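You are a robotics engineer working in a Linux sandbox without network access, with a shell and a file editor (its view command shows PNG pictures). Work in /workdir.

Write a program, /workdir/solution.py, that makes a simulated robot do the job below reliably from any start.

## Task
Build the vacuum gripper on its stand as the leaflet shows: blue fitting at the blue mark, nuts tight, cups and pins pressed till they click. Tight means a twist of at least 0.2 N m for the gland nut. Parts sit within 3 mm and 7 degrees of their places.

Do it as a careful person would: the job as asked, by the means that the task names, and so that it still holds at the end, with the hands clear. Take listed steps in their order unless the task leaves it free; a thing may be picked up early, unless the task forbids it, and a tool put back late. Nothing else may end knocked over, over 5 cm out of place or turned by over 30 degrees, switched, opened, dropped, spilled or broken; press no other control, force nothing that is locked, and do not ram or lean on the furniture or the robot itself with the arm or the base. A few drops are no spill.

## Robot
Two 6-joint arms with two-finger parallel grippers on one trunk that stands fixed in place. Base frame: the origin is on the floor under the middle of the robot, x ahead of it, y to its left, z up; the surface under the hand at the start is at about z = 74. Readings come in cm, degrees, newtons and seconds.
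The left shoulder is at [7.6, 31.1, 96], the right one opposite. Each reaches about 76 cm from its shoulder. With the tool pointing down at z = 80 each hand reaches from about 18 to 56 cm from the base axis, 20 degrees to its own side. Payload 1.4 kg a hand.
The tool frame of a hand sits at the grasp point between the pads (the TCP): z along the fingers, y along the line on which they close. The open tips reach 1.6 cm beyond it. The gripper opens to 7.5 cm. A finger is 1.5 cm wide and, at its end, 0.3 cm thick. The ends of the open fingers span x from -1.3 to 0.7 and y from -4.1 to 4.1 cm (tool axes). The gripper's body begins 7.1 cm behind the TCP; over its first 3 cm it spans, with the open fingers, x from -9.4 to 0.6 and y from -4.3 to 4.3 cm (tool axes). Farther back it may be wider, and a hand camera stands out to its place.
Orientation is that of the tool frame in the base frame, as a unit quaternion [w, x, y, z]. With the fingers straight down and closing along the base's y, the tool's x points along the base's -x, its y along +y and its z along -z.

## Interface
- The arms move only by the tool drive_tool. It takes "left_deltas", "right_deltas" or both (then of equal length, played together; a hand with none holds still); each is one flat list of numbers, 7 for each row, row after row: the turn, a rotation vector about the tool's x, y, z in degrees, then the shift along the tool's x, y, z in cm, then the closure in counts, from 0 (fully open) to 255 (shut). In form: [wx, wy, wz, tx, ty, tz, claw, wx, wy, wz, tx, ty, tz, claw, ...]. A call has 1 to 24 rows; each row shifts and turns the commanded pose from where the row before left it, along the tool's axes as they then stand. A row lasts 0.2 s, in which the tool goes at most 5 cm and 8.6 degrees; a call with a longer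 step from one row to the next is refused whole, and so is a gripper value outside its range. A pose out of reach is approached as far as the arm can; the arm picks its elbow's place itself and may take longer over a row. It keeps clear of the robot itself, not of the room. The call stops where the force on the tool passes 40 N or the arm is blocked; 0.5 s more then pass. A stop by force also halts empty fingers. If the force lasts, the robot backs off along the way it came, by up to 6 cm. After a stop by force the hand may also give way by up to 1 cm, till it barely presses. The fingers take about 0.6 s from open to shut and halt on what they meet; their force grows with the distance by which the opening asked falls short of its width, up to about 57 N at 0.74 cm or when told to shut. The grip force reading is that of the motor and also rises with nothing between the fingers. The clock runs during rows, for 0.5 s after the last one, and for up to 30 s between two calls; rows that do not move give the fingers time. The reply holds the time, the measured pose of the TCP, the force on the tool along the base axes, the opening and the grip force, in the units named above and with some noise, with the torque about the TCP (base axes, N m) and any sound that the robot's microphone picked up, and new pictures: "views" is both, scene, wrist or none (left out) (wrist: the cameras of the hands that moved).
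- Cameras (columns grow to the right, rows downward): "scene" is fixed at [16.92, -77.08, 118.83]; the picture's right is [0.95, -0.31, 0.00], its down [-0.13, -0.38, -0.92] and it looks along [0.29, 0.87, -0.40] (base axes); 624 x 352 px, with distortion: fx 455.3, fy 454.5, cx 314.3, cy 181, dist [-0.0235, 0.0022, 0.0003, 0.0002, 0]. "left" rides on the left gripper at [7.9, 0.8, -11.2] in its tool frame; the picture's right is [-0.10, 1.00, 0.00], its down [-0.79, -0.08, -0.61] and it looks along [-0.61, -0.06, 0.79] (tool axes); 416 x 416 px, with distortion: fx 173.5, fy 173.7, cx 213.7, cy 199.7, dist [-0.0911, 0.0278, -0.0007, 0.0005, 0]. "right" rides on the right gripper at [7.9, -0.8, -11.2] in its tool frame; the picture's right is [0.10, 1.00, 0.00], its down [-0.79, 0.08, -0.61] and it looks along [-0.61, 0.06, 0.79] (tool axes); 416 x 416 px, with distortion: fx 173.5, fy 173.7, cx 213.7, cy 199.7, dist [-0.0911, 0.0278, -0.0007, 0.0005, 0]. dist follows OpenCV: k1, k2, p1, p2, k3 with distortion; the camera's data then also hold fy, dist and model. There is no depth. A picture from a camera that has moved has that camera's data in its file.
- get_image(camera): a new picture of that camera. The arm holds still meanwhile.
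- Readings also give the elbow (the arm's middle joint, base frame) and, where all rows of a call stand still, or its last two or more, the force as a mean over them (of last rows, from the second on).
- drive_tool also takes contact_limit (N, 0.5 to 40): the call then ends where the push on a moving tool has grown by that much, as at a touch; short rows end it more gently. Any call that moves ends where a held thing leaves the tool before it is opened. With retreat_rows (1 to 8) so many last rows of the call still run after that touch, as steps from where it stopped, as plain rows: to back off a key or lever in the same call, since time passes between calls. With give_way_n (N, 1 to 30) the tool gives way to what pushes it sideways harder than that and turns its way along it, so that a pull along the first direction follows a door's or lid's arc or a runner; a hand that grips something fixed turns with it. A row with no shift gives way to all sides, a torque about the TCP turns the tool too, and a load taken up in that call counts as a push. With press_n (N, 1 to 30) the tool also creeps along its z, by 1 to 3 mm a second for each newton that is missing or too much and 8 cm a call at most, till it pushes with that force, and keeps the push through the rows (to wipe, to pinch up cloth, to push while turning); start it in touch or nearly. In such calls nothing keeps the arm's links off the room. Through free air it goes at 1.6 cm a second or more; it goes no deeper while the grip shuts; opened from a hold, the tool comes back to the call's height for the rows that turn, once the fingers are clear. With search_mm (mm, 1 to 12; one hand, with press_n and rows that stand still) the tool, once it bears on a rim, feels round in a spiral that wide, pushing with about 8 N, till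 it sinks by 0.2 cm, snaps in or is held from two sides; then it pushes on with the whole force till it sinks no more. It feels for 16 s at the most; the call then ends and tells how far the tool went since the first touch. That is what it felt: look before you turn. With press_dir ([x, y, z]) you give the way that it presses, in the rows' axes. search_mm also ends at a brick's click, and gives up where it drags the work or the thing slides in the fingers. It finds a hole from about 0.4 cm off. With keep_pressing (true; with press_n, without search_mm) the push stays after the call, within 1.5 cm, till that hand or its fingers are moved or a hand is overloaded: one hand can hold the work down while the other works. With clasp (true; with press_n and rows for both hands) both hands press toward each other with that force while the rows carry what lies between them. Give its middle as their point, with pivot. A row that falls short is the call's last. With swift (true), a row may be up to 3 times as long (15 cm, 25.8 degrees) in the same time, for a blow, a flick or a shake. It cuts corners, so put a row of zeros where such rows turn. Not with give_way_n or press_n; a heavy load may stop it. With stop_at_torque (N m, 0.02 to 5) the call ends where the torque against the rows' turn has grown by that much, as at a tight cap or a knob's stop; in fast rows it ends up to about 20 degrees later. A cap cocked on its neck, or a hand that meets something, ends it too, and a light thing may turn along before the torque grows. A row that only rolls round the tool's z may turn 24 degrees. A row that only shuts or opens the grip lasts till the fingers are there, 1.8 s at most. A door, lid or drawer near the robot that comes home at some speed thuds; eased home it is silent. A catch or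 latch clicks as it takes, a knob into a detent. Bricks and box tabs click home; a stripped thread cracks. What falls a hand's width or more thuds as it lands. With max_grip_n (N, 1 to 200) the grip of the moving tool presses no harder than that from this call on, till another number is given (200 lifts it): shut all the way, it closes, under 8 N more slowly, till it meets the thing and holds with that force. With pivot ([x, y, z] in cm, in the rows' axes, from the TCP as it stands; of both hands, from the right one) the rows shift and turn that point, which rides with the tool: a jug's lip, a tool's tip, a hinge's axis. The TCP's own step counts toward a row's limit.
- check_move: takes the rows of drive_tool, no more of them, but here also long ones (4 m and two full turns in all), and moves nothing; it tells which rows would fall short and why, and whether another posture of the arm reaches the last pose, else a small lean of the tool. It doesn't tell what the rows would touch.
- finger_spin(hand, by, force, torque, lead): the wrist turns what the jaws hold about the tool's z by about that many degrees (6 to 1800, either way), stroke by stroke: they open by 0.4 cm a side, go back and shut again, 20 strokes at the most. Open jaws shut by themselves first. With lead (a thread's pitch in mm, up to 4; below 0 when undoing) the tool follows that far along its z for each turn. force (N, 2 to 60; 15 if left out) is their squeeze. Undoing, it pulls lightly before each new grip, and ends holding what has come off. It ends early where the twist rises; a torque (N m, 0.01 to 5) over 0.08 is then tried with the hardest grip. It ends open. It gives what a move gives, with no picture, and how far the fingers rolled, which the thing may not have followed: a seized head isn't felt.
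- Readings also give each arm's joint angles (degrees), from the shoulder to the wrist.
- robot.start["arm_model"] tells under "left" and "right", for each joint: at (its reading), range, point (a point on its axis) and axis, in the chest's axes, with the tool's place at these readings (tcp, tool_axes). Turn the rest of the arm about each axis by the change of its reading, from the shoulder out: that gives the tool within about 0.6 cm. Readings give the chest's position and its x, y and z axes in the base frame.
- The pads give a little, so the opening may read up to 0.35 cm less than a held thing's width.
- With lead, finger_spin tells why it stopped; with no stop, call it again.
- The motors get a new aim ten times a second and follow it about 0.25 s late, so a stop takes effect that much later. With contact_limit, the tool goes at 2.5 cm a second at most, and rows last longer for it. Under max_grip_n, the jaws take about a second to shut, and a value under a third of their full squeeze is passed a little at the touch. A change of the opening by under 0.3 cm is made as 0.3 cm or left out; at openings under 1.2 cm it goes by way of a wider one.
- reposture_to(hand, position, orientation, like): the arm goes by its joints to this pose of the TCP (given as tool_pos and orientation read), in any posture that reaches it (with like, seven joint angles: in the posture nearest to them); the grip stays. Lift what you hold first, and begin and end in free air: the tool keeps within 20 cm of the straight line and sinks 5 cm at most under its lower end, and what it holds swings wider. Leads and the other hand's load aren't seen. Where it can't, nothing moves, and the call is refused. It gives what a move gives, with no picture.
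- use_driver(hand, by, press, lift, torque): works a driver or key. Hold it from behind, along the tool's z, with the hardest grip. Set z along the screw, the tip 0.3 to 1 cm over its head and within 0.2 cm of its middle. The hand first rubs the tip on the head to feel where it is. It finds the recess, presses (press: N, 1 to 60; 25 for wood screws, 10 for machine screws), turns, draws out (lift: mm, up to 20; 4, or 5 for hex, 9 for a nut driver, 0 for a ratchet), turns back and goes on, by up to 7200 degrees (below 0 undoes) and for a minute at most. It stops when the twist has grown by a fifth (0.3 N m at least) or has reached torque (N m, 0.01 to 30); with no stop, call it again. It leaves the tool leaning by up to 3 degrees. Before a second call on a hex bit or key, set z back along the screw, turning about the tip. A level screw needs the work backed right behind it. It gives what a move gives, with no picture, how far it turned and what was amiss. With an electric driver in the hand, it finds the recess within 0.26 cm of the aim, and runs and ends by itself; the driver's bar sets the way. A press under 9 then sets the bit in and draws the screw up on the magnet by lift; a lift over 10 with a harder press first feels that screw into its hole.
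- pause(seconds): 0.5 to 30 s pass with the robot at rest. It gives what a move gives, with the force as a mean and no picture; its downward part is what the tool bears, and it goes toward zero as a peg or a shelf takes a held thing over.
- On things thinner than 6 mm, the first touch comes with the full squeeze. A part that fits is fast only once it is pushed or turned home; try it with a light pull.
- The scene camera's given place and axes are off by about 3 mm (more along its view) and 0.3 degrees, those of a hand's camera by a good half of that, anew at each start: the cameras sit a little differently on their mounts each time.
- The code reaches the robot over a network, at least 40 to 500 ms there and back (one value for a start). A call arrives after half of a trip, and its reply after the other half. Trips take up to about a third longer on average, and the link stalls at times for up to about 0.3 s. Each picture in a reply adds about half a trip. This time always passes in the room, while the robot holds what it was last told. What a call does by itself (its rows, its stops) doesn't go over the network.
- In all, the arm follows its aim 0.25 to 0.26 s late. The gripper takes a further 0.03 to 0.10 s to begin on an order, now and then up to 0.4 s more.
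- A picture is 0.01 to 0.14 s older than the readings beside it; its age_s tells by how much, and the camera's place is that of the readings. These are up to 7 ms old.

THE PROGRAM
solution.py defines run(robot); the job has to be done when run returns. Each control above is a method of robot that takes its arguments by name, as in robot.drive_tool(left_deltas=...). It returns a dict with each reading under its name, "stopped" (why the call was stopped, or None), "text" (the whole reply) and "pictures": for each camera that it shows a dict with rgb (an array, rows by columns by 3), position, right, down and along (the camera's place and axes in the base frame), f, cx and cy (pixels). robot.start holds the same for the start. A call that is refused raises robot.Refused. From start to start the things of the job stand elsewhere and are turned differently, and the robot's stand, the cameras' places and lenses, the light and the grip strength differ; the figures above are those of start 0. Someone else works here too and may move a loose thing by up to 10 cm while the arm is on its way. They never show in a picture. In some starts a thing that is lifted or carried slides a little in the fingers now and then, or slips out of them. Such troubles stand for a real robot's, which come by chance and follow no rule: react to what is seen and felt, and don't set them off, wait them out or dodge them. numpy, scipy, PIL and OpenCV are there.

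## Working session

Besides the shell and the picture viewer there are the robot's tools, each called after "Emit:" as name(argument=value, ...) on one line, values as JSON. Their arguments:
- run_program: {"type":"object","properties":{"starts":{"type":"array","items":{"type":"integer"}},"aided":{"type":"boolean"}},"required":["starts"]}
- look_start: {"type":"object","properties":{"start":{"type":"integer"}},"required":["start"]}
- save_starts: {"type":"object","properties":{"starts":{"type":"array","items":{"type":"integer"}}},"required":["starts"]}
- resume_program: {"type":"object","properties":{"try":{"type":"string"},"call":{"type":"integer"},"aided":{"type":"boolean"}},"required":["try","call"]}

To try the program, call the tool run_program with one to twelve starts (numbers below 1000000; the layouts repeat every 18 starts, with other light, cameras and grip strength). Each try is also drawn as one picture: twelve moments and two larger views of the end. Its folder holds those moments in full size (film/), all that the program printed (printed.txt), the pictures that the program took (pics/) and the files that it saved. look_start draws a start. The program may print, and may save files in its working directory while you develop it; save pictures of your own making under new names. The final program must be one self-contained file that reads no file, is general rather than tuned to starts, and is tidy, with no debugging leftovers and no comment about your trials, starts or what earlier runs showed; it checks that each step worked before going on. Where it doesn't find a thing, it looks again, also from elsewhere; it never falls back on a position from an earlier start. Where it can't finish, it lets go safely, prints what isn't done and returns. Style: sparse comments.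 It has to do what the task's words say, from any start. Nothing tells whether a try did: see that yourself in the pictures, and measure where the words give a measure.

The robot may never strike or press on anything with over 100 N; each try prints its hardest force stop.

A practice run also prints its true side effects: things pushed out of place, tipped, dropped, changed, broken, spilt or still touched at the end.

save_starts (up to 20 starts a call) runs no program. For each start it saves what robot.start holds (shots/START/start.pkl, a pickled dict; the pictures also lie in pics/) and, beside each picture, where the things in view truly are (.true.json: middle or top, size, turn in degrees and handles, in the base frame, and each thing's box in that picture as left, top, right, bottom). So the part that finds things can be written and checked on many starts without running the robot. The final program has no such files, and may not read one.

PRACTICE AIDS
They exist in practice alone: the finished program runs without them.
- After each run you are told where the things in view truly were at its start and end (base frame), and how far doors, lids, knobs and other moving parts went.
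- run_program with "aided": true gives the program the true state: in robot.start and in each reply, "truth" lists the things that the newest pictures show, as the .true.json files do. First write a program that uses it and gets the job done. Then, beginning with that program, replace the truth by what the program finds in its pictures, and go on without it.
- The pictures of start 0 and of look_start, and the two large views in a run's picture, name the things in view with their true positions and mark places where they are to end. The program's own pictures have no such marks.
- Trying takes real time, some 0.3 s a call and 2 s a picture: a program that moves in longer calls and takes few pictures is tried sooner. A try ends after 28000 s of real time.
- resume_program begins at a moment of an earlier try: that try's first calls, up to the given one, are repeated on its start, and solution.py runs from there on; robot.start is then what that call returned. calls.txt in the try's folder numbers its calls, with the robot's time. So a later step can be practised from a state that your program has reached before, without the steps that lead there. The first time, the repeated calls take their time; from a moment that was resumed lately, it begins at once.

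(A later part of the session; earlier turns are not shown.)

```bash
cd /workdir && wc -l src/*.py && cat src/h_job.py
```

```text
  135 src/a_kin.py
  230 src/b_vis.py
   79 src/c_shapes.py
  252 src/d_est.py
  194 src/e_find.py
  162 src/f_arm.py
  184 src/g_plan.py
  308 src/h_job.py
 1544 total
from g_plan import *

LOOKOUTS = [(33, 28, -10, 15), (33, 8, -25, 15), (43, 12, -10, 15), (22, 12, -10, 0), (22, 30, 0, 0), (43, 32, 0, 15),
            (48, 14, 10, 25), (50, 30, -20, 25)]
# For each part: the height of its foot when seated, how far over that it meets the rim, and how near it is fed.
SEATS = {'filter': (2.45, 0.55, 0.25), 'stem': (1.9, 1.1, 0.3), 'nut': (2.8, 4.4, 0.3), 'cup': (6.3, 0.9, 0.6), 'pin': (0.82, 1.2, 0.8)}
STEPS = ([(kind, x) for kind in ('filter', 'stem') for x in PORTS] + [(kind, x) for x in PORTS for kind in ('nut', 'twist')]
         + [('cup', x) for x in PORTS] + [('pin', x) for x in PIN_HOLES])


class Job:
    def __init__(self, robot):
        self.bench = Bench(robot.start)
        self.arms = [Arm(robot, self.bench, side) for side in self.bench.tools]
        self.bar, self.fitted, self.out = self.bench.manifold, {}, set(self.arms)

    def use(self, arm):
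        for other in self.arms:
            if other in self.out - {arm}:
                other.travel((np.array([26, 42 * other.sign, 98]), aim(10 * other.sign, 10)))
        self.out = {arm}
        return arm

    def scout(self, arm, pose):
        self.use(arm).claw = 0.0
        arm.travel(pose, look=True)
        for body in self.bench.large + self.bench.parts:
            if body in self.bench.missing:
                (self.bench.acquire if body in self.bench.large else self.bench.recover)(arm.view, body)

    def lookouts(self, places):
        return [(arm, (np.array([x, y * arm.sign, 100]), aim(heading * arm.sign, tilt)))
                for arm in self.arms for x, y, heading, tilt in places]

    def survey(self):
        for lookout in self.lookouts(LOOKOUTS[:3]):
            self.scout(*lookout)
        for body in self.bench.large:
            self.find(body)

    def find(self, body):
        """Looks for a missing thing, first round the place where it was last."""
        near = self.bench.last_seen.get(body)
        lookouts = self.lookouts(LOOKOUTS[::-1])
        if body in self.bench.missing and near is not None:
            lookouts.sort(key=lambda lookout: np.linalg.norm(lookout[1][0] + [8, 0, 0] - near))
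            if body in self.bench.parts:
                lookouts = plan_views(self.bench, self.arms, near) + lookouts
        for lookout in lookouts:
            if body in self.bench.missing:
                self.scout(*lookout)
        if body in self.bench.missing:
            raise Unfinished(f'cannot find the {body.kind}')

    def confirm(self, arm, body):
        """Checks in the arm's last picture that a thing is where it is taken to be."""
        if arm.view.fits[body][1] > 2:
            self.bench.refit(arm.view, body, [0.4, 0.4, 0, 0, 0, 3])
            if arm.view.fits[body][0] < 0.3:
                self.bench.lose(body)
                raise Setback(f'a {body.kind} is gone')

    def hold(self, arm, body):
        """Books the body as held: it lies flat against the pads, midway between them."""
        self.bench.attach(body, arm.tool)
        p, R = body.local
        axis = R[:, 2]
        grasped = p + axis * ((PAD - p) @ axis)
        if body is self.bar:
            grasped = PAD - R[:, 1] * ((PAD - p) @ R[:, 1])
            turn = rot(np.degrees(np.cross(R[:, 1], [0, np.sign(R[1, 1]), 0])))
        else:
            turn = rot(np.degrees(np.cross(axis, unit(axis * [1, 0, 1]))))
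        self.bench.place(body, arm.tool, (grasped * [1, 0, 1] + turn @ (p - grasped), turn @ R), [0] * 6)
        self.bench.loosen(body, [0.04, 0.02, 0.04, 0.7, 1.2, 0.7], (arm.tool.at(PAD), arm.tool.R))

    def misfit(self, body, pose):
        """The shift and the turn that bring a body to a pose; a round part keeps its spin, and slight turns are left out."""
        if body is self.bar:
            turn = rotvec(body.R.T @ pose[1])
            return pose[0] - body.p, body.R @ (turn * (np.abs(turn) > [2, 0.7, 0.3]))
        turn = np.degrees(np.cross(body.R[:, 2], pose[1][:, 2]))
        return pose[0] - body.p, turn * (np.linalg.norm(turn) > 2)

    def carrying(self, arm, body, pose):
        R = rot(self.misfit(body, pose)[1])
        return pose[0] + R @ (arm.tool.p - body.p), R @ arm.tool.R

    def steer(self, arm, body, pose, gain, sink=None, rows=3, **options):
        shift, turn = self.misfit(body, pose)
        shift = np.r_[shift[:2] * gain, min(shift[2], 0) if sink is None else -sink]
        arm.creep(body.p, shift, turn * gain * (not arm.tool.bound), rows, **options)

    def reach(self, arm, body, pose, opening):
        """Brings the open hand round a body, to a pose that is asked anew after each picture."""
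        if self.use(arm).tool.width > opening + 2:
            arm.grip(opening)
        arm.claw = 255 * (1 - opening / 7.5)
        arm.travel(raised(pose(), 4), look=True)
        self.confirm(arm, body)
        arm.move(raised(pose(), 1.0), 0.8, look=True)
        self.confirm(arm, body)
        self.steer(arm, arm.tool, raised(pose(), 0.35), 0.8)
        self.steer(arm, arm.tool, pose(), 0.5)

    def take(self, arm, body, pose):
        _, width, opening = GRIPS[body.kind]
        self.reach(arm, body, pose, opening + 0.6)
        arm.grip(0)
        if not 0.62 * width < arm.tool.width < width + 0.25:
            self.bench.loosen(body, [0.3, 0.3, 0, 0, 0, 3])
            raise Setback(f'the fingers miss a {body.kind}')
        if body.parent:
            self.bench.loosen(body.parent, [0.03, 0.03, 0, 0, 0, 0.2])
        self.hold(arm, body)
        arm.lift(3.5, 0.8, look=True)

    def carry(self, arm, pose):
        self.bench.loosen(arm.held, [0.03, 0, 0.06, 0, 1, 0], (arm.tool.at(PAD), arm.tool.R))
        arm.travel(pose, look=True)
        self.bench.refit(arm.view, arm.held, [0.3, 0, 0.4, 0, 10, 0], (arm.tool.at(PAD), arm.tool.R))

    def align(self, arm, body, rim):
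        """Brings a held body to just over a rim."""
        arm.move(self.carrying(arm, body, raised(rim(), 1.2)), 0.5)
        self.steer(arm, body, raised(rim(), 0.75), 0.7, look=True)
        self.bench.refit(arm.view, body, [0.3, 0, 0.4, 0, 10, 0], (arm.tool.at(PAD), arm.tool.R))
        for height in (0.45, 0.35, 0.3, 0.3, 0.3):
            self.steer(arm, body, raised(rim(), height), 0.5)
            if np.linalg.norm((rim()[0] - body.p)[:2]) < 0.13:
                break

    def feed(self, arm, body, seat, rim, depth, offset):
        """Lowers a held body past a rim; tells whether it got within the depth over its seat."""
        target = lambda: (seat()[0] + offset + UP * rim, seat()[1])
        self.align(arm, body, target)
        arm.tool.bound = True
        for _ in range(20):
            height = (body.p - seat()[0])[2]
            near = height > rim - 0.2
            sink = 0.9 if 1.2 < height < rim - 1.3 else min(height + 0.15, 0.5)
            self.steer(arm, body, target() if near else seat(), 0.35 if near else 0.2, sink, 7 if near else 3)
            if arm.push > 6 or (body.p - seat()[0])[2] < depth:
                arm.look()
            *aside, height = body.p - seat()[0]
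            if np.linalg.norm(aside - offset[:2]) > 0.4:
                return False
            if height < depth:
                return True
            if arm.push > 8.5:
                break
        return False

    def insert(self, arm, body, seat, rim, depth):
        """Feeds a body in; after each miss it lifts and aims at the likeliest place that is left."""
        offsets = np.mgrid[-0.6:0.61:0.04, -0.6:0.61:0.04, :1].reshape(3, -1).T
        across = unit(arm.tool.R[:, 1] * [1, 1, 0])
        odds = np.exp(-0.5 * ((offsets @ across / 0.08) ** 2 + (offsets @ np.cross(across, UP) / 0.18) ** 2))
        for _ in range(14):
            entered = self.feed(arm, body, seat, rim, depth, offsets[odds.argmax()] * (0.5 if body is self.bar else 1))
            if entered and (body.kind not in ('cup', 'pin') or self.press(arm, body, seat)):
                return
            odds *= 1 - 0.6 * np.exp(-0.5 * ((offsets - body.p + seat()[0])[:, :2] ** 2).sum(1) / 0.12 ** 2)
            arm.relax()
            arm.lift((seat()[0] - body.p)[2] + rim + 1.7, 0.6, look=True)
        raise Setback(f'a {body.kind} does not go in')

    def release(self, arm, body, support, opening):
        if arm.push > 6:
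            arm.relax()
        self.bench.attach(body, support)
        self.bench.loosen(body, [0.05, 0.05, 0.1, 2, 2, 0])
        if support is self.bar:
            self.bench.loosen(support, [0.03, 0.03, 0, 0.2, 0, 0.2])
        arm.open(opening)

    def mount(self):
        bar, bench = self.bar, self.bench
        self.find(bar)
        goal = raised(bench.stand.pose, BED)
        arm, grasp, lean, place, last_lean = plan_manifold(bench, self.arms, goal)
        self.take(arm, bar, lambda: bar_grasp(bar.pose, *grasp, lean))
        seat = lambda: compose(bench.stand.pose, (UP * BED, rot([last_lean, 0, 0]))) if place is goal else place
        self.carry(arm, self.carrying(arm, bar, raised(seat(), 3)))
        self.insert(arm, bar, seat, 0.73 * (place is goal), 0.15)
        self.release(arm, bar, None, 5.0)
        if place is goal:
            bench.place(bar, bench.stand, raised(LEVEL, BED), [0.06, 0.06, 0.02, 0.3, 0.1, 0.4])
        else:
            bench.place(bar, None, place, [0.3, 0.3, 0.01, 0.03, 0.03, 2])
        arm.lift(4, look=True)
        self.confirm(arm, bar)
        if place is not goal:
            raise Setback('the manifold is not yet on the stand')
        return bar

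    def press(self, arm, part, seat):
        for _ in range(12):
            if 'snap' in arm.heard or 'click' in arm.heard:
                return True
            if arm.push > 28 or np.linalg.norm((part.p - seat()[0])[:2]) > 0.7:
                break
            self.steer(arm, part, seat(), 0.3, 0.15, force=3)
        return False

    def fit(self, kind, x):
        bar, bench = self.bar, self.bench
        part = min((p for p in bench.parts if p.kind == kind and p not in self.fitted.values()), key=lambda p: p in bench.missing)
        self.find(part)
        level, rim, depth = SEATS[kind]
        seat = lambda: compose(bar.pose, (np.array([x, 0, level]), np.eye(3)))
        arm, tilt, first, second = plan_part(bench, self.arms, part, seat()[0])
        self.take(arm, part, lambda: pinch(kind, part.p, first, tilt))
        self.carry(arm, pinch(kind, seat()[0] + UP * (rim + (4.2 if kind == 'pin' else 2.2)), second, tilt))
        arm.heard = ''
        self.insert(arm, part, seat, rim, depth)
        self.release(arm, part, bar, GRIPS[kind][2])
        bench.place(part, bar, (np.array([x, 0, 0.7 if kind == 'filter' else level]), np.eye(3)), [0.06, 0.06, 0.08, 1.5, 1.5, 0])
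        arm.lift(5, 1.0, look=True)
        self.confirm(arm, part)
        return part

    def tighten(self, x):
        nut = self.fitted['nut', x]
        arm, tilt, first, last = plan_strokes(self.bench, self.arms, nut)
        level = lambda: (nut.p - self.bar.p) @ self.bar.R[:, 2]
        grasp = lambda heading: pinch('nut', self.bar.at([x, 0, level()]), heading, tilt)
        heading = lambda: np.degrees(np.arctan2(-arm.tool.R[0, 1], arm.tool.R[1, 1]))
        arc = lambda a, b, step: np.linspace(a, b, int(abs(b - a) / step) + 2)[1:]

        def turn(angle, step, torque):
            p, R, centre = *arm.tool.pose, self.bar.at([x, 0, level()])
            arm.tool.bound = True
            sink = UP * 0.15 * (arm.push < 5)
            stopped = arm.follow([(centre + rz(a) @ (p - centre) - sink, rz(a) @ R) for a in arc(0, -angle, step)], stop_at_torque=torque)
            return 'torque' in (stopped or '') or arm.twist > torque + 0.05

        self.reach(arm, nut, lambda: grasp(first), 4.0)
        seated, turned = level() < 2.45, 0
        for _ in range(int(2200 / (first - last)) + 6):
            arm.grip(0, 200 if seated else 40)
            if abs(arm.tool.width - GRIPS['nut'][1]) > 0.3:
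                raise Setback('the fingers miss a nut')
            tight = seated and turn(min(first - last - 12, 40), 2, 0.35) and turn(12, 1.5, 0.3)
            seated = not seated and (turn(first - last, 8, 0.18) or turned > 1200)
            turned += first - heading()
            if arm.tool.width < 2.2:
                raise Setback('the fingers slip off a nut')
            arm.relax()
            arm.open(3.8)
            self.bench.loosen(self.bar, [0.03, 0.03, 0, 0.2, 0, 0.2])
            self.bench.loosen(nut, [0, 0, 0.1, 0, 0, 0])
            if tight:
                arm.lift(5.5, 1.0, look=True)
                if level() > 2.6:
                    raise Setback('a nut binds before it is down')
                return nut
            arm.follow([grasp(h) for h in arc(heading(), first, 14)], swift=True, look=True)
            self.steer(arm, arm.tool, grasp(first), 0.8)
        raise Unfinished('a nut does not get tight')

    def let_go(self):
        """Frees the hands; what they hold is first lowered until it rests."""
        for arm in self.arms:
            if arm.held:
                arm.tool.bound = True
                for _ in range(25):
                    if arm.push < 7:
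                        arm.lift(-0.6, 0.3)
                self.release(arm, arm.held, None, GRIPS[arm.held.kind][2])
            elif arm.claw == 255 and arm.tool.width > 0.3:
                arm.relax()
                arm.open(arm.tool.width + 1.2)
            if arm in self.out:
                arm.tool.bound = False
                arm.move(arm.aloft(arm.tool.pose))

    def persist(self, step, *arguments):
        for arm in self.arms:
            arm.setbacks = []
        for _ in range(6):
            try:
                return step(*arguments)
            except Setback as setback:
                reason = setback
                for arm in self.out:
                    arm.setbacks.append(arm.tool.q)
                self.let_go()
        raise Unfinished(reason)

    def run(self):
        if not self.fitted:
            self.survey()
            self.fitted['manifold', 0] = self.persist(self.mount)
        spoilt = set()
        for kind, x in STEPS:
            if x not in spoilt and (kind, x) not in self.fitted:
                try:
                    self.fitted[kind, x] = self.persist(self.tighten, x) if kind == 'twist' else self.persist(self.fit, kind, x)
                except Unfinished as reason:
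                    print('Not done:', kind, x, reason)
                    spoilt.add(x)
                    self.let_go()
        self.use(None)


def run(robot):
    Job(robot).run()
```

```bash
cd /workdir && cat src/g_plan.py
```

```text
from f_arm import *

PAD = np.array([-0.1, 0.0, 1.25])
# For each kind: the height of the fingertips over its foot, its width, and the opening that clears it.
GRIPS = {'filter': (0.55, 0.91, 2.0), 'stem': (2.0, 0.84, 2.2), 'nut': (0.25, 2.6, 3.5), 'cup': (0.45, 1.5, 2.6),
         'pin': (2.8, 1.15, 1.7), 'manifold': (0.75, 3.0, 4.4)}


def pinch(kind, foot, heading, tilt):
    """The tool pose that holds an upright part whose foot is at this point."""
    R = aim(heading, tilt)
    lowest = min((R @ (np.array([x, 0, 1.6]) - PAD))[2] for x in (0.6, -0.7))
    return foot + UP * (GRIPS[kind][0] - lowest) - R @ PAD, R


def nip(point, heading, tilt):
    """The tool pose that has the lowest corners of the pads at a point."""
    R = aim(heading, tilt)
    return point - R @ [np.clip(tilt / 60, -0.35, 0.35) - 0.05, 0, 1.35], R


def waist(part):
    return part.at(UP * 0.58 * LENGTHS[part.kind]) - UP * 0.15 * (part.kind == 'nut')


class Site:
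    """The surroundings of one place of work, for judging hand poses there."""

    def __init__(self, bench, centre, without=()):
        points = np.vstack([b.at(surface(s)) for b in bench.bodies() if b.kind != 'hand' and b not in without for s in b.solids])
        self.points = points[np.linalg.norm(points[:, :2] - centre[:2], axis=1) < 20]
        self.back = max(bench.stand.p[0] + 9, centre[0] + 4.5)

    def clearance(self, pose, width):
        hulls = hand_hulls(width)
        x, y, z = (np.vstack([h.points for h in hulls]) @ pose[1].T + pose[0]).T
        local = (self.points[self.points[:, 2] > z.min() - 0.15] - pose[0]) @ pose[1]
        gaps = [(local @ h.planes[:, :3].T + h.planes[:, 3]).max(1).min(initial=9) for h in hulls]
        leaflet = (self.back + 0.42 * (z - TABLE) - x).min()
        trunk = np.maximum(x - 17.8, z - 86).min()
        return min(*gaps, leaflet, trunk, 5 * (z.min() - TABLE))

    def cost(self, arm, pose, width, rise):
        """How awkward the pose is for this arm, with room to rise from it; infinite where it won't do."""
        cost = 0.0
        for height in (rise, 0):
            q = arm.tool.joints_for(raised(pose, height))
            margin = arm.kin.margin(q)
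            if margin < 2:
                return np.inf
            cost += 4 / margin + (35 / (q[2] - arm.kin.zero[2])) ** 2 + (q[5] / 130) ** 2
        cost += sum(np.exp(-np.square((q - failed) / 35).sum()) for failed in arm.setbacks[1:]) * 2
        gap = self.clearance(pose, width)
        return cost + 8 * max(0.6 - gap, 0) ** 2 + 50 * max(0.1 - gap, 0) if gap > -0.3 else np.inf


def best_heading(site, arm, pose, width, rise):
    return min((site.cost(arm, pose(h), width, rise) + (h / 90) ** 2, h) for h in range(-130, 131, 10))


def plan_part(bench, arms, part, seat):
    """The arm, tilt and two headings with which a part is best taken and set in."""
    sites = [(Site(bench, p, [part]), p) for p in (part.p, seat)]
    options = []
    for arm in arms:
        for tilt in range(0, 51, 5):
            (take, first), (put, second) = (best_heading(site, arm, lambda h: pinch(part.kind, p, h, tilt), GRIPS[part.kind][2], 6)
                                            for site, p in sites)
            options.append((take + put + ((tilt - 12) / 14) ** 2, arm, tilt, first, second))
    cost, *plan = min(options, key=lambda o: o[0])
    if cost == np.inf:
        raise Unfinished(f'a {part.kind} is out of reach')
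    return plan


def plan_views(bench, arms, spot):
    """Two poses from which a hand camera sees a spot closely, from different sides."""
    site, options = Site(bench, spot), []
    for arm, heading, tilt, height in product(arms, range(-120, 121, 20), (0, 20), (8, 14)):
        pose = np.r_[spot[:2], TABLE + height] - rz(heading)[:, 0] * (4 - height / 4 + tilt * height / 50), aim(heading, tilt)
        eye = pose[0] + pose[1] @ [7.9, 0, -11.2]
        rays = spot + np.array([[0.8, 0, 0.8], [-0.8, 0, 0.8], [0, 0.8, 0.8], [0, -0.8, 0.8], [0, 0, 0.8]]) - eye
        hidden = cast(bench.large + bench.parts, eye, unit(rays))[0] < np.linalg.norm(rays, axis=1) - 1
        if site.clearance(pose, 7.5) > 1.5:
            options.append((site.cost(arm, pose, 7.5, 0) + 2 * hidden.sum() + height / 2, arm, pose))
    pairs = [(a[0] + b[0] + 5 * (a[1] is not b[1]) + 5 * abs(a[2][1][:, 1] @ b[2][1][:, 1]), [b[1:], a[1:]])
             for a in options for b in options if a[0] < b[0] < np.inf]
    return min(pairs, key=lambda pair: pair[0], default=(0, []))[1]


def clearing(bench, arm, part):
    """A free spot on the mat within easy reach of the arm."""
    spots = np.array([(x, y, TABLE) for x in range(26, 46, 2) for y in range(-36, 37, 2)])
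    spots = spots[(np.abs(spots[:, 1] - bench.stand.p[1]) < 35) & (spots[:, 0] < bench.stand.p[0])]
    taken = np.vstack([b.at(surface(s))[::3] for b in bench.large + bench.parts if b is not part for s in b.solids])
    gaps = np.array([np.linalg.norm((taken - spot)[:, :2], axis=1).min() for spot in spots])
    return spots[np.argmax(np.minimum(gaps, 9) - np.linalg.norm(spots[:, :2] - [34, 14 * arm.sign], axis=1) / 6)]


def plan_tumble(bench, arms, part):
    """How a fallen part is taken, and the tilt at which it is put down again: nearer to upright, or at least in the open."""
    axis, width, site = part.R[:, 2], GRIPS[part.kind][2], Site(bench, part.p, [part])
    lean = lambda v: np.degrees(np.arccos(np.clip(v[2], -1, 1)))
    bearing = np.degrees(np.arctan2(axis[1], axis[0]))
    headings = range(-120, 121, 30) if lean(axis) > 135 else (bearing, wrap(bearing + 180))
    tilts, options = range(-45, 61, 5), []
    for arm in arms:
        foot = compose(bench.rack.pose, bench.homes[part])[0] if part.kind in SOCKETED else clearing(bench, arm, part)
        there, point = Site(bench, foot, [part]), foot + UP * (0.58 * LENGTHS[part.kind] + 0.3)
        put = {tilt: best_heading(there, arm, lambda h: nip(point, h, tilt), width, 4)[0] for tilt in tilts}
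        for heading, first in product(headings, tilts):
            take = site.cost(arm, nip(waist(part), heading, first), width, 4)
            options.append((take + 40 + abs(first), arm, heading, first, first))
            for second in tilts:
                short = 90 - lean(axis) + lean(aim(0, second) @ aim(heading, first).T @ axis)
                if short < (6 if part.kind in SOCKETED else 41 if part.kind == 'nut' and lean(axis) < 135 else 21):
                    options.append((take + put[second] + (short / 10) ** 2, arm, heading, first, second))
    cost, *plan = min(options, key=lambda o: o[0])
    if cost == np.inf:
        raise Unfinished(f'a fallen {part.kind} is out of reach')
    return plan


def plan_strokes(bench, arms, nut):
    """The arm, tilt and the two headings between which a nut is best turned."""
    site, options = Site(bench, nut.p, [nut]), []
    for arm, tilt in product(arms, range(0, 41, 5)):
        headings = np.arange(-130, 131, 10)
        costs = np.array([site.cost(arm, pinch('nut', nut.p, h, tilt), 3.8, 5) for h in headings])
        for i, j in product(range(len(costs)), repeat=2):
            if 3 <= j - i <= 15:
                options.append((costs[i:j + 1].max() + 60 / (j - i) + (tilt / 10) ** 2, arm, tilt, headings[j], headings[i]))
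    cost, *plan = min(options, key=lambda o: o[0])
    if cost == np.inf:
        raise Unfinished('a nut cannot be turned')
    return plan


def bar_grasp(pose, along, heading, tilt, lean=0):
    R = rot([lean, 0, 0]) @ aim(heading, tilt)
    return compose(pose, (np.array([along, 0, 0.75 + abs(tilt) / 100 + abs(lean) / 30]) - R @ PAD, R))


def plan_manifold(bench, arms, goal):
    """The next carry of the manifold: to the goal, or to a free place from which another grasp gets it there."""
    bar = bench.manifold
    grasps = list(product(arms, (0, -2, 2, -4, 4), (0, 180), (-25, -15, 0, 12, 25, 35)))

    def judge(pose, grasps, leans):
        site, costs = Site(bench, pose[0], [bar]), {}
        site.back = max(site.back, pose[0][0] + 6)
        for arm, *grasp in grasps:
            options = []
            for lean in leans:
                if not options or min(options)[0] > abs(lean) / 2 + 2:
                    options.append((site.cost(arm, bar_grasp(pose, *grasp, lean), 4.4, 4) + abs(lean) / 2, lean))
            if min(options)[0] < np.inf:
                costs[(arm, *grasp)] = min(options)[0] + (grasp[0] / 4) ** 2 + ((grasp[2] - 8) / 25) ** 2, min(options)[1]
        return costs

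    def cheapest(costs):
        ranked = sorted(costs, key=costs.get)
        return [g for arm, heading in product(arms, (0, 180)) for g in [g for g in ranked if g[::2] == (arm, heading)][:3]]

    take, put = judge(bar.pose, grasps, (0, -5, 5, -10, 10, -15, 15)), judge(goal, grasps, (0, -3, 3, -6, 6, -9, 9))
    options = [(take[g][0] + put[g][0], g, goal, put[g][1]) for g in take if g in put]
    if min([o[0] for o in options], default=99) > 13:
        others = np.vstack([b.at(surface(s)) for b in bench.large[:3] for s in b.solids])
        places = []
        for x, y, yaw in product(range(26, 50, 3), range(-24, 31, 4), range(0, 360, 15)):
            pose = np.array([x, y, TABLE]), rz(yaw)
            extent = 11.2 * abs(pose[1][0, 0]) + 2
            gap = (np.abs((others - pose[0]) @ pose[1] + [0, 0.8, 0])[:, :2] - [11.2, 2.4]).max(1).min()
            if gap > 1.2 and 20.5 + extent < x < bench.stand.p[0] + 6 - extent:
                places.append((abs(x - 34) / 10 + abs(y) / 20 + 1 / gap, yaw, pose))
        for yaw in range(0, 360, 15):
            for cost, _, pose in sorted((p for p in places if p[1] == yaw), key=lambda p: p[0])[:8:2]:
                down = judge(pose, cheapest(take), (0,))
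                onward = [c[0] + put[g][0] for g, c in judge(pose, cheapest(put) if down else [], (0,)).items()]
                options += [(take[g][0] + c[0] + min(onward) + cost + 2, g, pose, 0) for g, c in down.items() if onward]
    if not options:
        raise Unfinished('the manifold is out of reach')
    _, grasp, pose, lean = min(options, key=lambda o: o[0])
    return grasp[0], grasp[1:], take[grasp][1], pose, lean
```

```bash
cd /workdir && cat src/e_find.py
```

```text
from d_est import *

NOWHERE = np.array([-500.0, 0, TABLE]), np.eye(3)
CELL = 0.5
GRID = np.stack(np.meshgrid(np.arange(10, 80, CELL), np.arange(-52, 60, CELL), indexing='ij'), -1)


class Bench(World):
    """The things of the job, and the ways to find them in pictures."""

    def __init__(self, start):
        super().__init__()
        self.tools = {side: Tool(self, start, side) for side in ('left', 'right')}
        self.refresh()
        self.cameras = {side: hand_camera(self, tool) for side, tool in self.tools.items()}
        self.large = [Frame(self, kind, None, NOWHERE, [0] * 6) for kind in ('stand', 'rack', 'board', 'manifold')]
        self.stand, self.rack, self.board, self.manifold = self.large
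        self.parts = [Frame(self, kind, tray, (np.array(p, float), np.eye(3)), [0.03, 0.03, 0.01, 0.5, 0.5, 0])
                      for tray in (self.rack, self.board) for kind, *p in SLOTS[tray.kind]]
        self.homes = {part: part.local for part in self.parts}
        self.missing, self.last_seen = set(self.large), {}

    def read(self, reply):
        for tool in self.tools.values():
            tool.read(reply)
        self.refresh()

    def in_sight(self, view, X):
        rays = unit(np.reshape(X, (-1, 3)) - view.p)
        return view.within(view.project(X)) & (cast(list(self.tools.values()), view.p, rays)[1] == 0)

    def plan_view(self, body):
        """Points of the body and of a rim of mat as seen from above, by colour class, in the body's frame."""
        cells = np.mgrid[-17:17.1:CELL, -9:9.1:CELL, :1].reshape(3, -1).T
        eye = body.at([0, 0, 2000])
        rays = unit(body.at(cells) - eye)
        depth, material, _, _ = cast(self.bodies(body), eye, rays)
        cells[:, 2] = np.where(material > 0, (eye + rays * depth[:, None] - body.p) @ body.R[:, 2], 0.6)
        solid = (material > 0).reshape(69, -1)
        rim = (binary_dilation(solid, iterations=3) & ~binary_dilation(solid)).ravel()
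        shade = np.array([SHADES.get(name, '') for name in MATERIALS])[material]
        shade[(material == 0) & ~rim] = ''
        return {name: cells[shade == name] for name in set(shade) - {''}}

    def locate(self, view, body):
        """Best colour match of a thing that stands on the table: its score and pose."""
        coarse = GRID[::2, ::2]
        seen = self.in_sight(view, np.dstack([coarse, np.full(coarse.shape[:2], TABLE + 1.5)]))
        seen = seen.reshape(coarse.shape[:2]).repeat(2, 0).repeat(2, 1)
        layers, best = [], (0.0, body.pose)
        for name, points in self.plan_view(body).items():
            uv = view.project(np.dstack([GRID, np.full(GRID.shape[:2], TABLE + points[:, 2].mean())])).reshape(GRID.shape)
            layer = np.clip(view.sample(uv, view.shades[name].astype(np.float32)), 0, 1)
            if name in ('yellow', 'red', 'blue'):
                layer = (cv2.dilate(layer, np.ones((3, 3))) + cv2.dilate(layer, np.ones((5, 5)))) / 2
            layers.append((np.where(view.within(uv) & seen, layer, 0.25).astype(np.float32), points))
        for yaw in range(0, 360, 5):
            score = on_mat(GRID).astype(np.float32)
            for layer, points in layers:
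                kernel = np.zeros((73, 73), np.float32)
                np.add.at(kernel, tuple(np.rint(rz(yaw)[:2] @ points.T / CELL).astype(int) + 36), 1 / len(points))
                score *= np.maximum(cv2.filter2D(layer, -1, kernel, borderType=cv2.BORDER_CONSTANT), 0)
            if score.max() > best[0]:
                best = score.max(), (np.r_[GRID.reshape(-1, 2)[score.argmax()], TABLE], rz(yaw))
        return best[0] ** (3 / len(layers)), best[1]

    def agreement(self, view, *bodies):
        share, amount = np.array([view.fits[b] for b in self.bodies() if b.kind != 'stem' and set(bodies) & set(b.lineage())]).T
        return share @ amount / max(amount.sum(), 1e-6)

    def acquire(self, view, body):
        """Finds a thing on the table afresh; keeps the result only where its whole outline fits."""
        score, (p, R) = self.locate(view, body)
        saved, best = self.save(), (0.72, None, view.fits)
        corners = np.array([[x, y, 1.0] for x in (0.9, -0.9) for y in (0.8, -0.8)]) * body.solids[0].points.max(0)
        for along in (0, -1.2, 1.2, -2.4, 2.4) if score > 0.35 else ():
            self.restore(saved)
            self.place(body, None, (p + R[:, 0] * along, R), [10, 10, 0.01, 0.03, 0.03, 30])
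            self.expect(body, view.camera, compose(invert(view.camera.pose), body.pose), [1.2, 1.2, 99, 99, 99, 4])
            self.observe(view)
            self.observe(view)
            fit = min(view.fits[body][0], self.agreement(view, body)) + 0.1 * (body is self.manifold)
            if fit > best[0] and self.in_sight(view, body.at(corners)).sum() >= 3:
                best = fit, self.save(), view.fits
        self.restore(best[1] or saved)
        view.p, view.R, view.fits = *view.camera.pose, best[2]
        if best[1]:
            self.missing.discard(body)

    def lose(self, body):
        self.missing.add(body)
        self.last_seen[body] = body.p
        self.place(body, None, NOWHERE, [0] * 6)

    def strays(self, view, part):
        """Patches of a part's colour, on the mat or on a known thing, that nothing known explains, as lists of pixels."""
        height, width = view.rgb.shape[:2]
        rays = view.rays(np.mgrid[:height:2, :width:2].reshape(2, -1).T[:, ::-1] + 0.5)
        depth, material, _, _ = cast(self.bodies(), view.p, rays)
        material[~on_mat(view.p + rays * depth[:, None])] = -1
        material = material.reshape((height + 1) // 2, -1).repeat(2, 0).repeat(2, 1)[:height, :width]
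        if part.kind == 'stem':
            mask = binary_closing(~view.shades['mat'] & ~binary_dilation(material != 0, iterations=3), iterations=2)
        else:
            plain = np.isin(material, [MATERIALS.index(name) for name in ('mat', 'white', 'alu', 'bar')])
            mask = view.shades[SHADES[MATERIALS[part.solids[0].material]]] & plain
        count, labels = cv2.connectedComponents(cv2.morphologyEx(np.uint8(mask), cv2.MORPH_OPEN, np.ones((3, 3))))
        patches = []
        for patch in (binary_fill_holes(labels == i) for i in range(1, count)):
            ring = binary_dilation(patch, iterations=6) & ~binary_dilation(patch, iterations=3)
            if patch.sum() < 2500 and (view.shades['mat'] | (material > 0))[ring].mean() > 0.5:
                patches.append(np.argwhere(patch)[:, ::-1])
        return patches

    def explain(self, view, part, patch):
        """For each way in which a part can rest, the pose that looks most like the patch."""
        low, high = patch.min(0) - 14, patch.max(0) + 15
        uv = np.mgrid[low[0]:high[0], low[1]:high[1]].reshape(2, -1).T
        shown = np.zeros(high - low, bool)
        shown[tuple((patch - low).T)] = True
        shown, rays = shown.ravel(), view.rays(uv)
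        behind = cast(self.bodies(), view.p, rays)[0] * view.within(uv, 0)
        for floor, (lean, height) in product((0, 0.78, 1.8), RESTS[part.kind]):
            for yaw in range(0, 360, 15) if lean % 180 else (0,):
                R = rz(yaw) @ rot([0, lean, 0])
                half = R[:, 2] * LENGTHS[part.kind] / 2
                spot = lambda pixels: view.on_table(pixels.mean(0), floor + height + half[2])[0]
                ghost = SimpleNamespace(p=spot(patch) - half, R=R, solids=part.solids, rest=(floor, lean, yaw))
                depth, _, owner, _ = cast(self.large, np.r_[spot(patch)[:2], TABLE + 20], -UP[None])
                if abs(20 - depth[0] - floor) > 0.2:
                    break
                for _ in range(2):
                    depth, _, hit, _ = cast([ghost], view.p, rays)
                    drawn = (hit == 0) & (depth < behind)
                    if drawn.any():
                        ghost.p = ghost.p + spot(patch) - spot(uv[drawn])
                ghost.overlap, ghost.support = (drawn & shown).sum() / (drawn | shown).sum(), self.large[owner[0]] if floor else None
                yield ghost

    def guesses(self, view, part):
        return [ghost for patch in self.strays(view, part) for ghost in self.explain(view, part, patch) if ghost.overlap > 0.35]

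    def recover(self, view, part, earlier):
        """Finds a lost part afresh from its guesses in two pictures; keeps the result only where its outline fits."""
        pairs = [(a.overlap + b.overlap - np.linalg.norm(a.p - b.p) / 5, a)
                 for a in self.guesses(view, part) for b in earlier if a.rest == b.rest]
        pairs.sort(key=lambda pair: -pair[0])
        saved, best = self.save(), (1.2, None)
        for score, ghost in (pair for pair in pairs[:6] if pair[0] > max(pairs[0][0] - 0.1, 0.8)):
            self.restore(saved)
            self.place(part, None, (ghost.p, ghost.R), [0.02] * 3 + [0.5] * 3)
            self.loosen(part, [0.3, 0.3, 0, 0, 0, 8], (part.at(UP * LENGTHS[part.kind] / 2), np.eye(3)))
            self.attach(part, ghost.support)
            self.observe(view, self.missing - {part})
            score += view.fits[part][0] / 2 + 0.03 * part.R[2, 2]
            if score > best[0]:
                best = score, self.save()
        self.restore(best[1] or saved)
        view.p, view.R = view.camera.pose
        if best[1]:
            self.missing.discard(part)

    def refit(self, view, body, spread, about=None):
        """Lets a body that fits badly move by about the spread, and keeps that where it fits clearly better."""
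        saved, fits = self.save(), view.fits
        if fits[body][0] < 0.55 and body.kind != 'stem':
            self.loosen(body, spread, about)
            self.observe(view, self.missing)
            if view.fits[body][0] < max(fits[body][0] + 0.2, 0.5):
                self.restore(saved)
                view.p, view.R, view.fits = *view.camera.pose, fits

    def digest(self, view):
        """Takes a picture in. A thing that is not where it was is sought nearby."""
        saved = self.save()
        self.observe(view, self.missing)
        shown = sorted((b for b in self.large if view.fits[b][1] > 20), key=lambda b: -view.fits[b][1])
        for body in [b for b in shown if not b.parent]:
            if self.agreement(view, *shown) > 0.55:
                break
            self.restore(saved)
            view.p, view.R = view.camera.pose
            score, pose = self.locate(view, body)
            if score > 0.35:
                self.expect(body, view.camera, compose(invert(view.camera.pose), pose), [1, 1, 99, 99, 99, 4])
            self.observe(view, self.missing)
        for body in shown:
            if body is not self.stand and not body.parent and self.agreement(view, body) < 0.4:
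                self.restore(saved)
                self.loosen(body, [1, 1, 0, 0, 0, 5])
                self.observe(view, self.missing)
                if self.agreement(view, body) < 0.7:
                    self.restore(saved)
                    self.observe(view, self.missing)
```

```bash
cd /workdir && cat src/f_arm.py src/c_shapes.py
```

```text
from e_find import *


class Unfinished(Exception):
    """The job cannot go on."""


class Setback(Exception):
    """A step has failed and may be tried again."""


def raised(pose, height):
    return pose[0] + UP * height, pose[1]


def between(a, b, stride, swing):
    """Poses on the straight way from a to b, in steps no longer than the stride and the swing."""
    way, turn = b[0] - a[0], rotvec(a[1].T @ b[1])
    n = int(max(np.linalg.norm(way) / stride, np.linalg.norm(turn) / swing)) + 1
    return [(a[0] + way * s, a[1] @ rot(turn * s)) for s in np.arange(1, n + 1) / n]


class Arm:
    """Moves one hand. Poses are true ones, as the bench estimates them; each joint is led by its friction's play."""
    PLAY = np.array([0.02, 0.23, 0.08, 0.68, 0.4, 0.8])
    SERVO_GIVE = np.array([0.15, 0.15, 0.2, 0.45, 1.5, 1.5])  # degrees per N m
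    WHOLE_GIVE = np.array([0.2, 0.2, 0.25, 0.9, 2.0, 2.0])

    def __init__(self, robot, bench, side):
        self.robot, self.bench, self.side = robot, bench, side
        self.tool, self.kin = bench.tools[side], bench.tools[side].kin
        self.sign = 1 if side == 'left' else -1
        self.claw, self.reply, self.view, self.heard = 0.0, robot.start, None, ''
        self.sense, self.strain, self.setbacks = np.zeros(6), np.zeros(6), []

    @property
    def push(self):
        return self.reply[self.side + '_ft_force'][2]

    @property
    def twist(self):
        return self.reply[self.side + '_wrist_torque'][2]

    @property
    def held(self):
        return next((body for body in self.bench.bodies() if body.parent is self.tool), None)

    def command(self, q):
        return compose(self.kin.forward(q + self.strain + self.PLAY * self.sense), self.tool.slip)

    def send(self, path, hold=0, look=False, **options):
        swing = 25 if options.get('swift') else 8.5
        path = path[:1] + [pose for a, b in zip(path, path[1:]) for pose in between(a, b, 4.9, swing)]
        rows = [np.r_[rotvec(a[1].T @ b[1]), a[1].T @ (b[0] - a[0]), self.claw] for a, b in zip(path, path[1:])]
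        rows += [np.r_[np.zeros(6), self.claw]] * hold
        for i in range(0, len(rows), 24):
            if look and i + 24 >= len(rows):
                options['views'] = 'wrist'
            self.reply = self.robot.drive_tool(**{self.side + '_deltas': np.ravel(rows[i:i + 24]).tolist()}, **options)
            self.heard += self.reply.get('heard') or ''
            self.bench.read(self.reply)
            if self.reply['stopped'] or 'out of reach' in self.reply['text']:
                self.sense, self.strain = np.zeros(6), np.zeros(6)
                if not self.reply['stopped']:
                    raise Setback('a place is out of reach')
                break
        if self.held and self.tool.width < 0.3:
            body = self.held
            self.bench.lose(body)
            raise Setback(f'a {body.kind} slipped out of the fingers')
        if look:
            self.look(self.reply.get('pictures'))
        return self.reply['stopped']

    def rates(self, point):
        """How a point that rides with the hand shifts and turns for a degree of each joint."""
        J = self.tool.jacobian[:, :6]
        return np.vstack([J[:3] + np.radians(np.cross(J[3:].T, point)).T, J[3:]])

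    def torques(self, force):
        return np.degrees(self.rates(self.tool.at([0, 0, 1.5]))[:3]).T @ force / 100

    def drive(self, joints, keep=1.0, **options):
        """Goes through these joint readings; in contact it books how far the command runs ahead as strain."""
        joints = [self.tool.q] + joints
        path = [self.command(joints[0])]
        for a, b, strain in zip(joints, joints[1:], np.linspace(self.strain, self.strain * keep, len(joints))[1:]):
            self.sense, self.strain = np.clip(self.sense + (b - a) / 0.05, -1, 1) * keep, strain
            path.append(self.command(b))
        stopped = self.send(path, **options)
        short = np.linalg.norm(self.kin.forward(joints[-1])[0] - self.tool.reading[0]) > 2.5
        if (self.tool.bound or short) and not stopped:
            self.strain = self.strain + joints[-1] - self.tool.q
        if short and keep and not self.tool.bound:
            self.relax()
            raise Setback('something is in the way of the arm')
        return stopped

    def relax(self):
        """Takes the command back to where the hand is, so that it no longer pushes."""
        back = (self.WHOLE_GIVE - self.SERVO_GIVE) * self.torques(UP * self.tool.load)
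        self.tool.bound = False
        self.drive(list(np.linspace(self.tool.q, self.tool.q + back, 3 + int(self.tool.load / 8))[1:]), keep=0)

    def look(self, pictures=None):
        pictures = pictures or self.robot.get_image(camera=self.side)['pictures']
        self.view = View(pictures[self.side], self.bench.cameras[self.side])
        self.bench.digest(self.view)

    def joints(self, pose):
        """The joint readings for a pose; where it is out of reach the hand leans as little as will do."""
        across = np.cross(UP, unit(pose[0] * [1, 1, 0] - np.r_[self.kin.base, 0]))
        for lean in sorted(range(-40, 41, 2), key=abs):
            q = self.tool.joints_for((pose[0], rot(across * lean) @ pose[1]))
            if self.kin.margin(q) > 1 and q[2] - self.kin.zero[2] > 15:
                return q
        raise Unfinished('a place is out of reach')

    def follow(self, poses, **options):
        return self.drive([self.joints(pose) for pose in poses], **options)

    def move(self, pose, stride=1.0, **options):
        return self.follow(between(self.tool.pose, pose, stride, 6), **options)

    def lift(self, height, stride=1.5, **options):
        return self.move(raised(self.tool.pose, height), stride, **options)

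    def aloft(self, pose):
        """The pose, raised until the hand and what it holds are over all things on the table."""
        carried = self.bench.bodies(self.tool)
        top = max(b.at(surface(s))[:, 2].max() for b in self.bench.large + self.bench.parts if b not in carried for s in b.solids)
        points = [(b.at(surface(s)) - self.tool.p) @ self.tool.R for b in carried for s in b.solids]
        low = (np.vstack(points + [h.points for h in hand_hulls(4)]) @ pose[1][2]).min() + pose[0][2]
        return raised(pose, max(top + 2 + 2 * (self.held is self.bench.manifold) - low, 0))

    def travel(self, pose, **options):
        """Rises, swings across by the joints and comes down on the pose."""
        rise, fall = ([self.joints(p) for p in [end] + between(end, self.aloft(end), 1.6, 6)] for end in (self.tool.pose, pose))
        for n in range(1, 99):
            path = np.linspace(rise[-1], fall[-1], n + 1)
            if all(len(between(*map(self.kin.forward, pair), 3.5, 7)) == 1 for pair in zip(path, path[1:])):
                break
        across = [self.joints(self.aloft(self.tool.pose_at(q))) for q in path[1:-1]]
        return self.drive(rise[1:] + across + fall[::-1], hold=1, **options)

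    def grip(self, width, force=200, **options):
        self.claw = float(np.clip(255 * (1 - width / 7.5), 0, 255))
        self.send([], hold=1 + (width == 0), max_grip_n=force, **options)

    def open(self, width):
        self.tool.bound = False
        for _ in range(3):
            if self.claw == 255 or self.tool.width < width - 0.3:
                self.grip(width)
        self.strain = np.zeros(6)

    def creep(self, point, shift, turn, rows, force=0.0, **options):
        """A small move of a point that rides with the hand: sideways first and without the wrist, whose play is large."""
        J = self.rates(point)
        aside = np.linalg.solve(J, np.r_[0, 0, 0, turn]) + np.r_[np.linalg.solve(J[:3, :3], shift * [1, 1, 0]), 0, 0, 0]
        down = np.linalg.solve(J, np.eye(6)[2]) * shift[2] + self.WHOLE_GIVE * self.torques(-UP * force)
        return self.drive([self.tool.q + aside * min(i / 2, 1) + down * i / rows for i in range(1, rows + 1)], **options)
from b_vis import *

PORTS = (-9.23, -3.08, 3.08, 9.23)
PIN_HOLES = (-6.155, 6.155)
BED, BAR_TOP, PORT_TOP = 2.57, 2.02, 3.0


def stand_solids():
    solids = [box(-12.96, 12.96, -3.95, 3.95, 0, 0.75, 'alu', 1, 1, 0), box(8.5, 12.54, -3.76, -2.56, 0.75, 0.77, 'blue'),
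              box(-15.17, 15.17, -1.16, 1.16, 0, 0.38, 'alu', 0.7, 1, 0)]
    for k in (1, -1):
        solids += [box(k * 6.04, k * 12.18, -2.37, 2.37, 0.75, BED, 'alu', 0.5, 0.6, 0),
                   box(k * 11.27, k * 12.1, -1.18, 1.18, BED, 3.3, 'white', 0.3, 0.5, 0)]
        solids += [box(k * 6.3, k * 8.52, j * 1.56, j * 2.34, BED, 3.3, 'white', 0.3, 0.5, 0) for j in (1, -1)]
    return solids


def manifold_solids():
    solids = [box(-11.2, 11.2, -1.5, 1.5, 0, BAR_TOP, 'bar', 1, 0.3, 0.05), box(9.2, 10.4, -3.2, -2.1, 0.4, 1.6, 'blue', 0),
              box(9.2, 10.4, -2.1, -1.5, 0.4, 1.6, 'chrome', 0)]
    for x in PORTS:
        solids += [Cone(BAR_TOP, PORT_TOP, 0.715, 0.715, 'chrome', 0.7, x), Cone(PORT_TOP, PORT_TOP + 0.002, 0.54, 0.54, 'hole', 1, x)]
    return solids + [Cone(BAR_TOP, BAR_TOP + 0.002, 0.36, 0.36, 'hole', 1, x) for x in PIN_HOLES]


def turned(material, *profile, weight=1.0):
    return [Cone(z0, z1, r0, r1, material, weight) for (z0, r0), (z1, r1) in zip(profile, profile[1:]) if z1 > z0]


def finger_solids(sign, width):
    levels = [(1.6, -0.7, 0.28), (-1.1, -2.68, 0.745), (-4, -4.39, 1.95), (-5.2, -9.4, 2.4), (-7.1, -9.4, 2.4)]
    rings = [[(x, sign * (width / 2 + y), z) for x, y in ((0.6, 0), (0.6, t), (back, 0), (back, t / 2))] for z, back, t in levels]
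    return [Hull(a + b, 'hand', float(i < 2)) for i, (a, b) in enumerate(zip(rings, rings[1:]))]


def hand_solids(width):
    palm = [box(-9.4, 0.6, -4.3, 4.3, -10.1, -6, 'hand', 0), Cone(-22, -10, 3, 3, 'hand', 0, -4.4)]
    return finger_solids(1, width) + finger_solids(-1, width) + palm


@cache
def surface(solid):
    if isinstance(solid, Cone):
        s, a = np.meshgrid(np.linspace(0, 1, int(solid.length / 0.4) + 2), np.radians(np.arange(0, 360, 30)))
        r = solid.r0 + (solid.r1 - solid.r0) * s
        return solid.foot + np.stack([r * np.cos(a), r * np.sin(a), s * solid.length], -1).reshape(-1, 3)
    low, high = solid.points.min(0), solid.points.max(0)
    axes = [np.linspace(a, b, int((b - a) / 0.7) + 2) for a, b in zip(low[:2], high[:2])]
    return np.stack(np.meshgrid(*axes, high[2]), -1).reshape(-1, 3)


@cache
def hand_hulls(width):
    bulk = [box(-10, 1.4, -4.8, 4.8, -20, -5.6, 'hand'), box(-10, -4, -width / 2 - 2, width / 2 + 2, -6, -3.6, 'hand'),
            box(0, 10.9, -2.6, 2.6, -14.5, -9.8, 'hand')]
    return finger_solids(1, width)[:3] + finger_solids(-1, width)[:3] + bulk


SOLIDS = {
    'stand': stand_solids(),
    'manifold': manifold_solids(),
    'rack': [box(-8, 8, -6.49, 6.49, 0, 1.8, 'white', 1, 0.5, 0.05)],
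    'board': [box(-9.49, 9.49, -5.49, 5.49, 0, 0.8, 'white', 1, 0.5, 0.05)],
    'filter': turned('bronze', (0, 0.455), (1.2, 0.455)),
    'stem': turned('mirror', (0, 0.42), (1.1, 0.42), (1.1, 0.7), (1.3, 0.7), (1.3, 0.42), (4.3, 0.42), (4.3, 0.28), (5.3, 0.28), weight=0.5),
    'nut': turned('brass', (0, 1.3), (1.4, 1.3)) + [Cone(1.4, 1.402, 0.44, 0.44, 'hole', 0.3), Cone(-0.002, 0, 0.78, 0.78, 'hole', 0.3)],
    'cup': turned('red', (0, 0.62), (1.24, 0.62), (1.38, 0.73), (1.6, 0.55), (2.0, 0.79)),
    'pin': turned('pin', (0, 0.3), (1.2, 0.3), (1.2, 0.575), (3.63, 0.575), (4.85, 0.23))}

SLOTS = {
    'rack': [('filter', x, -4.5, 1.8) for x in (-6, -2, 2, 6)] + [('stem', x, 4.5, 0.7) for x in (-6, -2, 2, 6)]
    + [('pin', x, 0, 0.6) for x in (-2, 2)],
    'board': [(kind, x, y, 0.8) for kind, y in (('nut', -2.8), ('cup', 3.0)) for x in (-7.2, -2.4, 2.4, 7.2)]}

# How a loose part can rest: the lean of its axis and the height of its foot.
RESTS = {'filter': [(0, 0), (90, 0.455)], 'stem': [(95, 0.8)], 'nut': [(0, 0), (180, 1.4), (90, 1.3)],
         'cup': [(0, 0), (180, 2.0), (85, 0.62)], 'pin': [(90, 0.575)]}
SOCKETED = ('stem', 'pin')
LENGTHS = {'filter': 1.2, 'stem': 5.3, 'nut': 1.4, 'cup': 2.0, 'pin': 5.0}
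```

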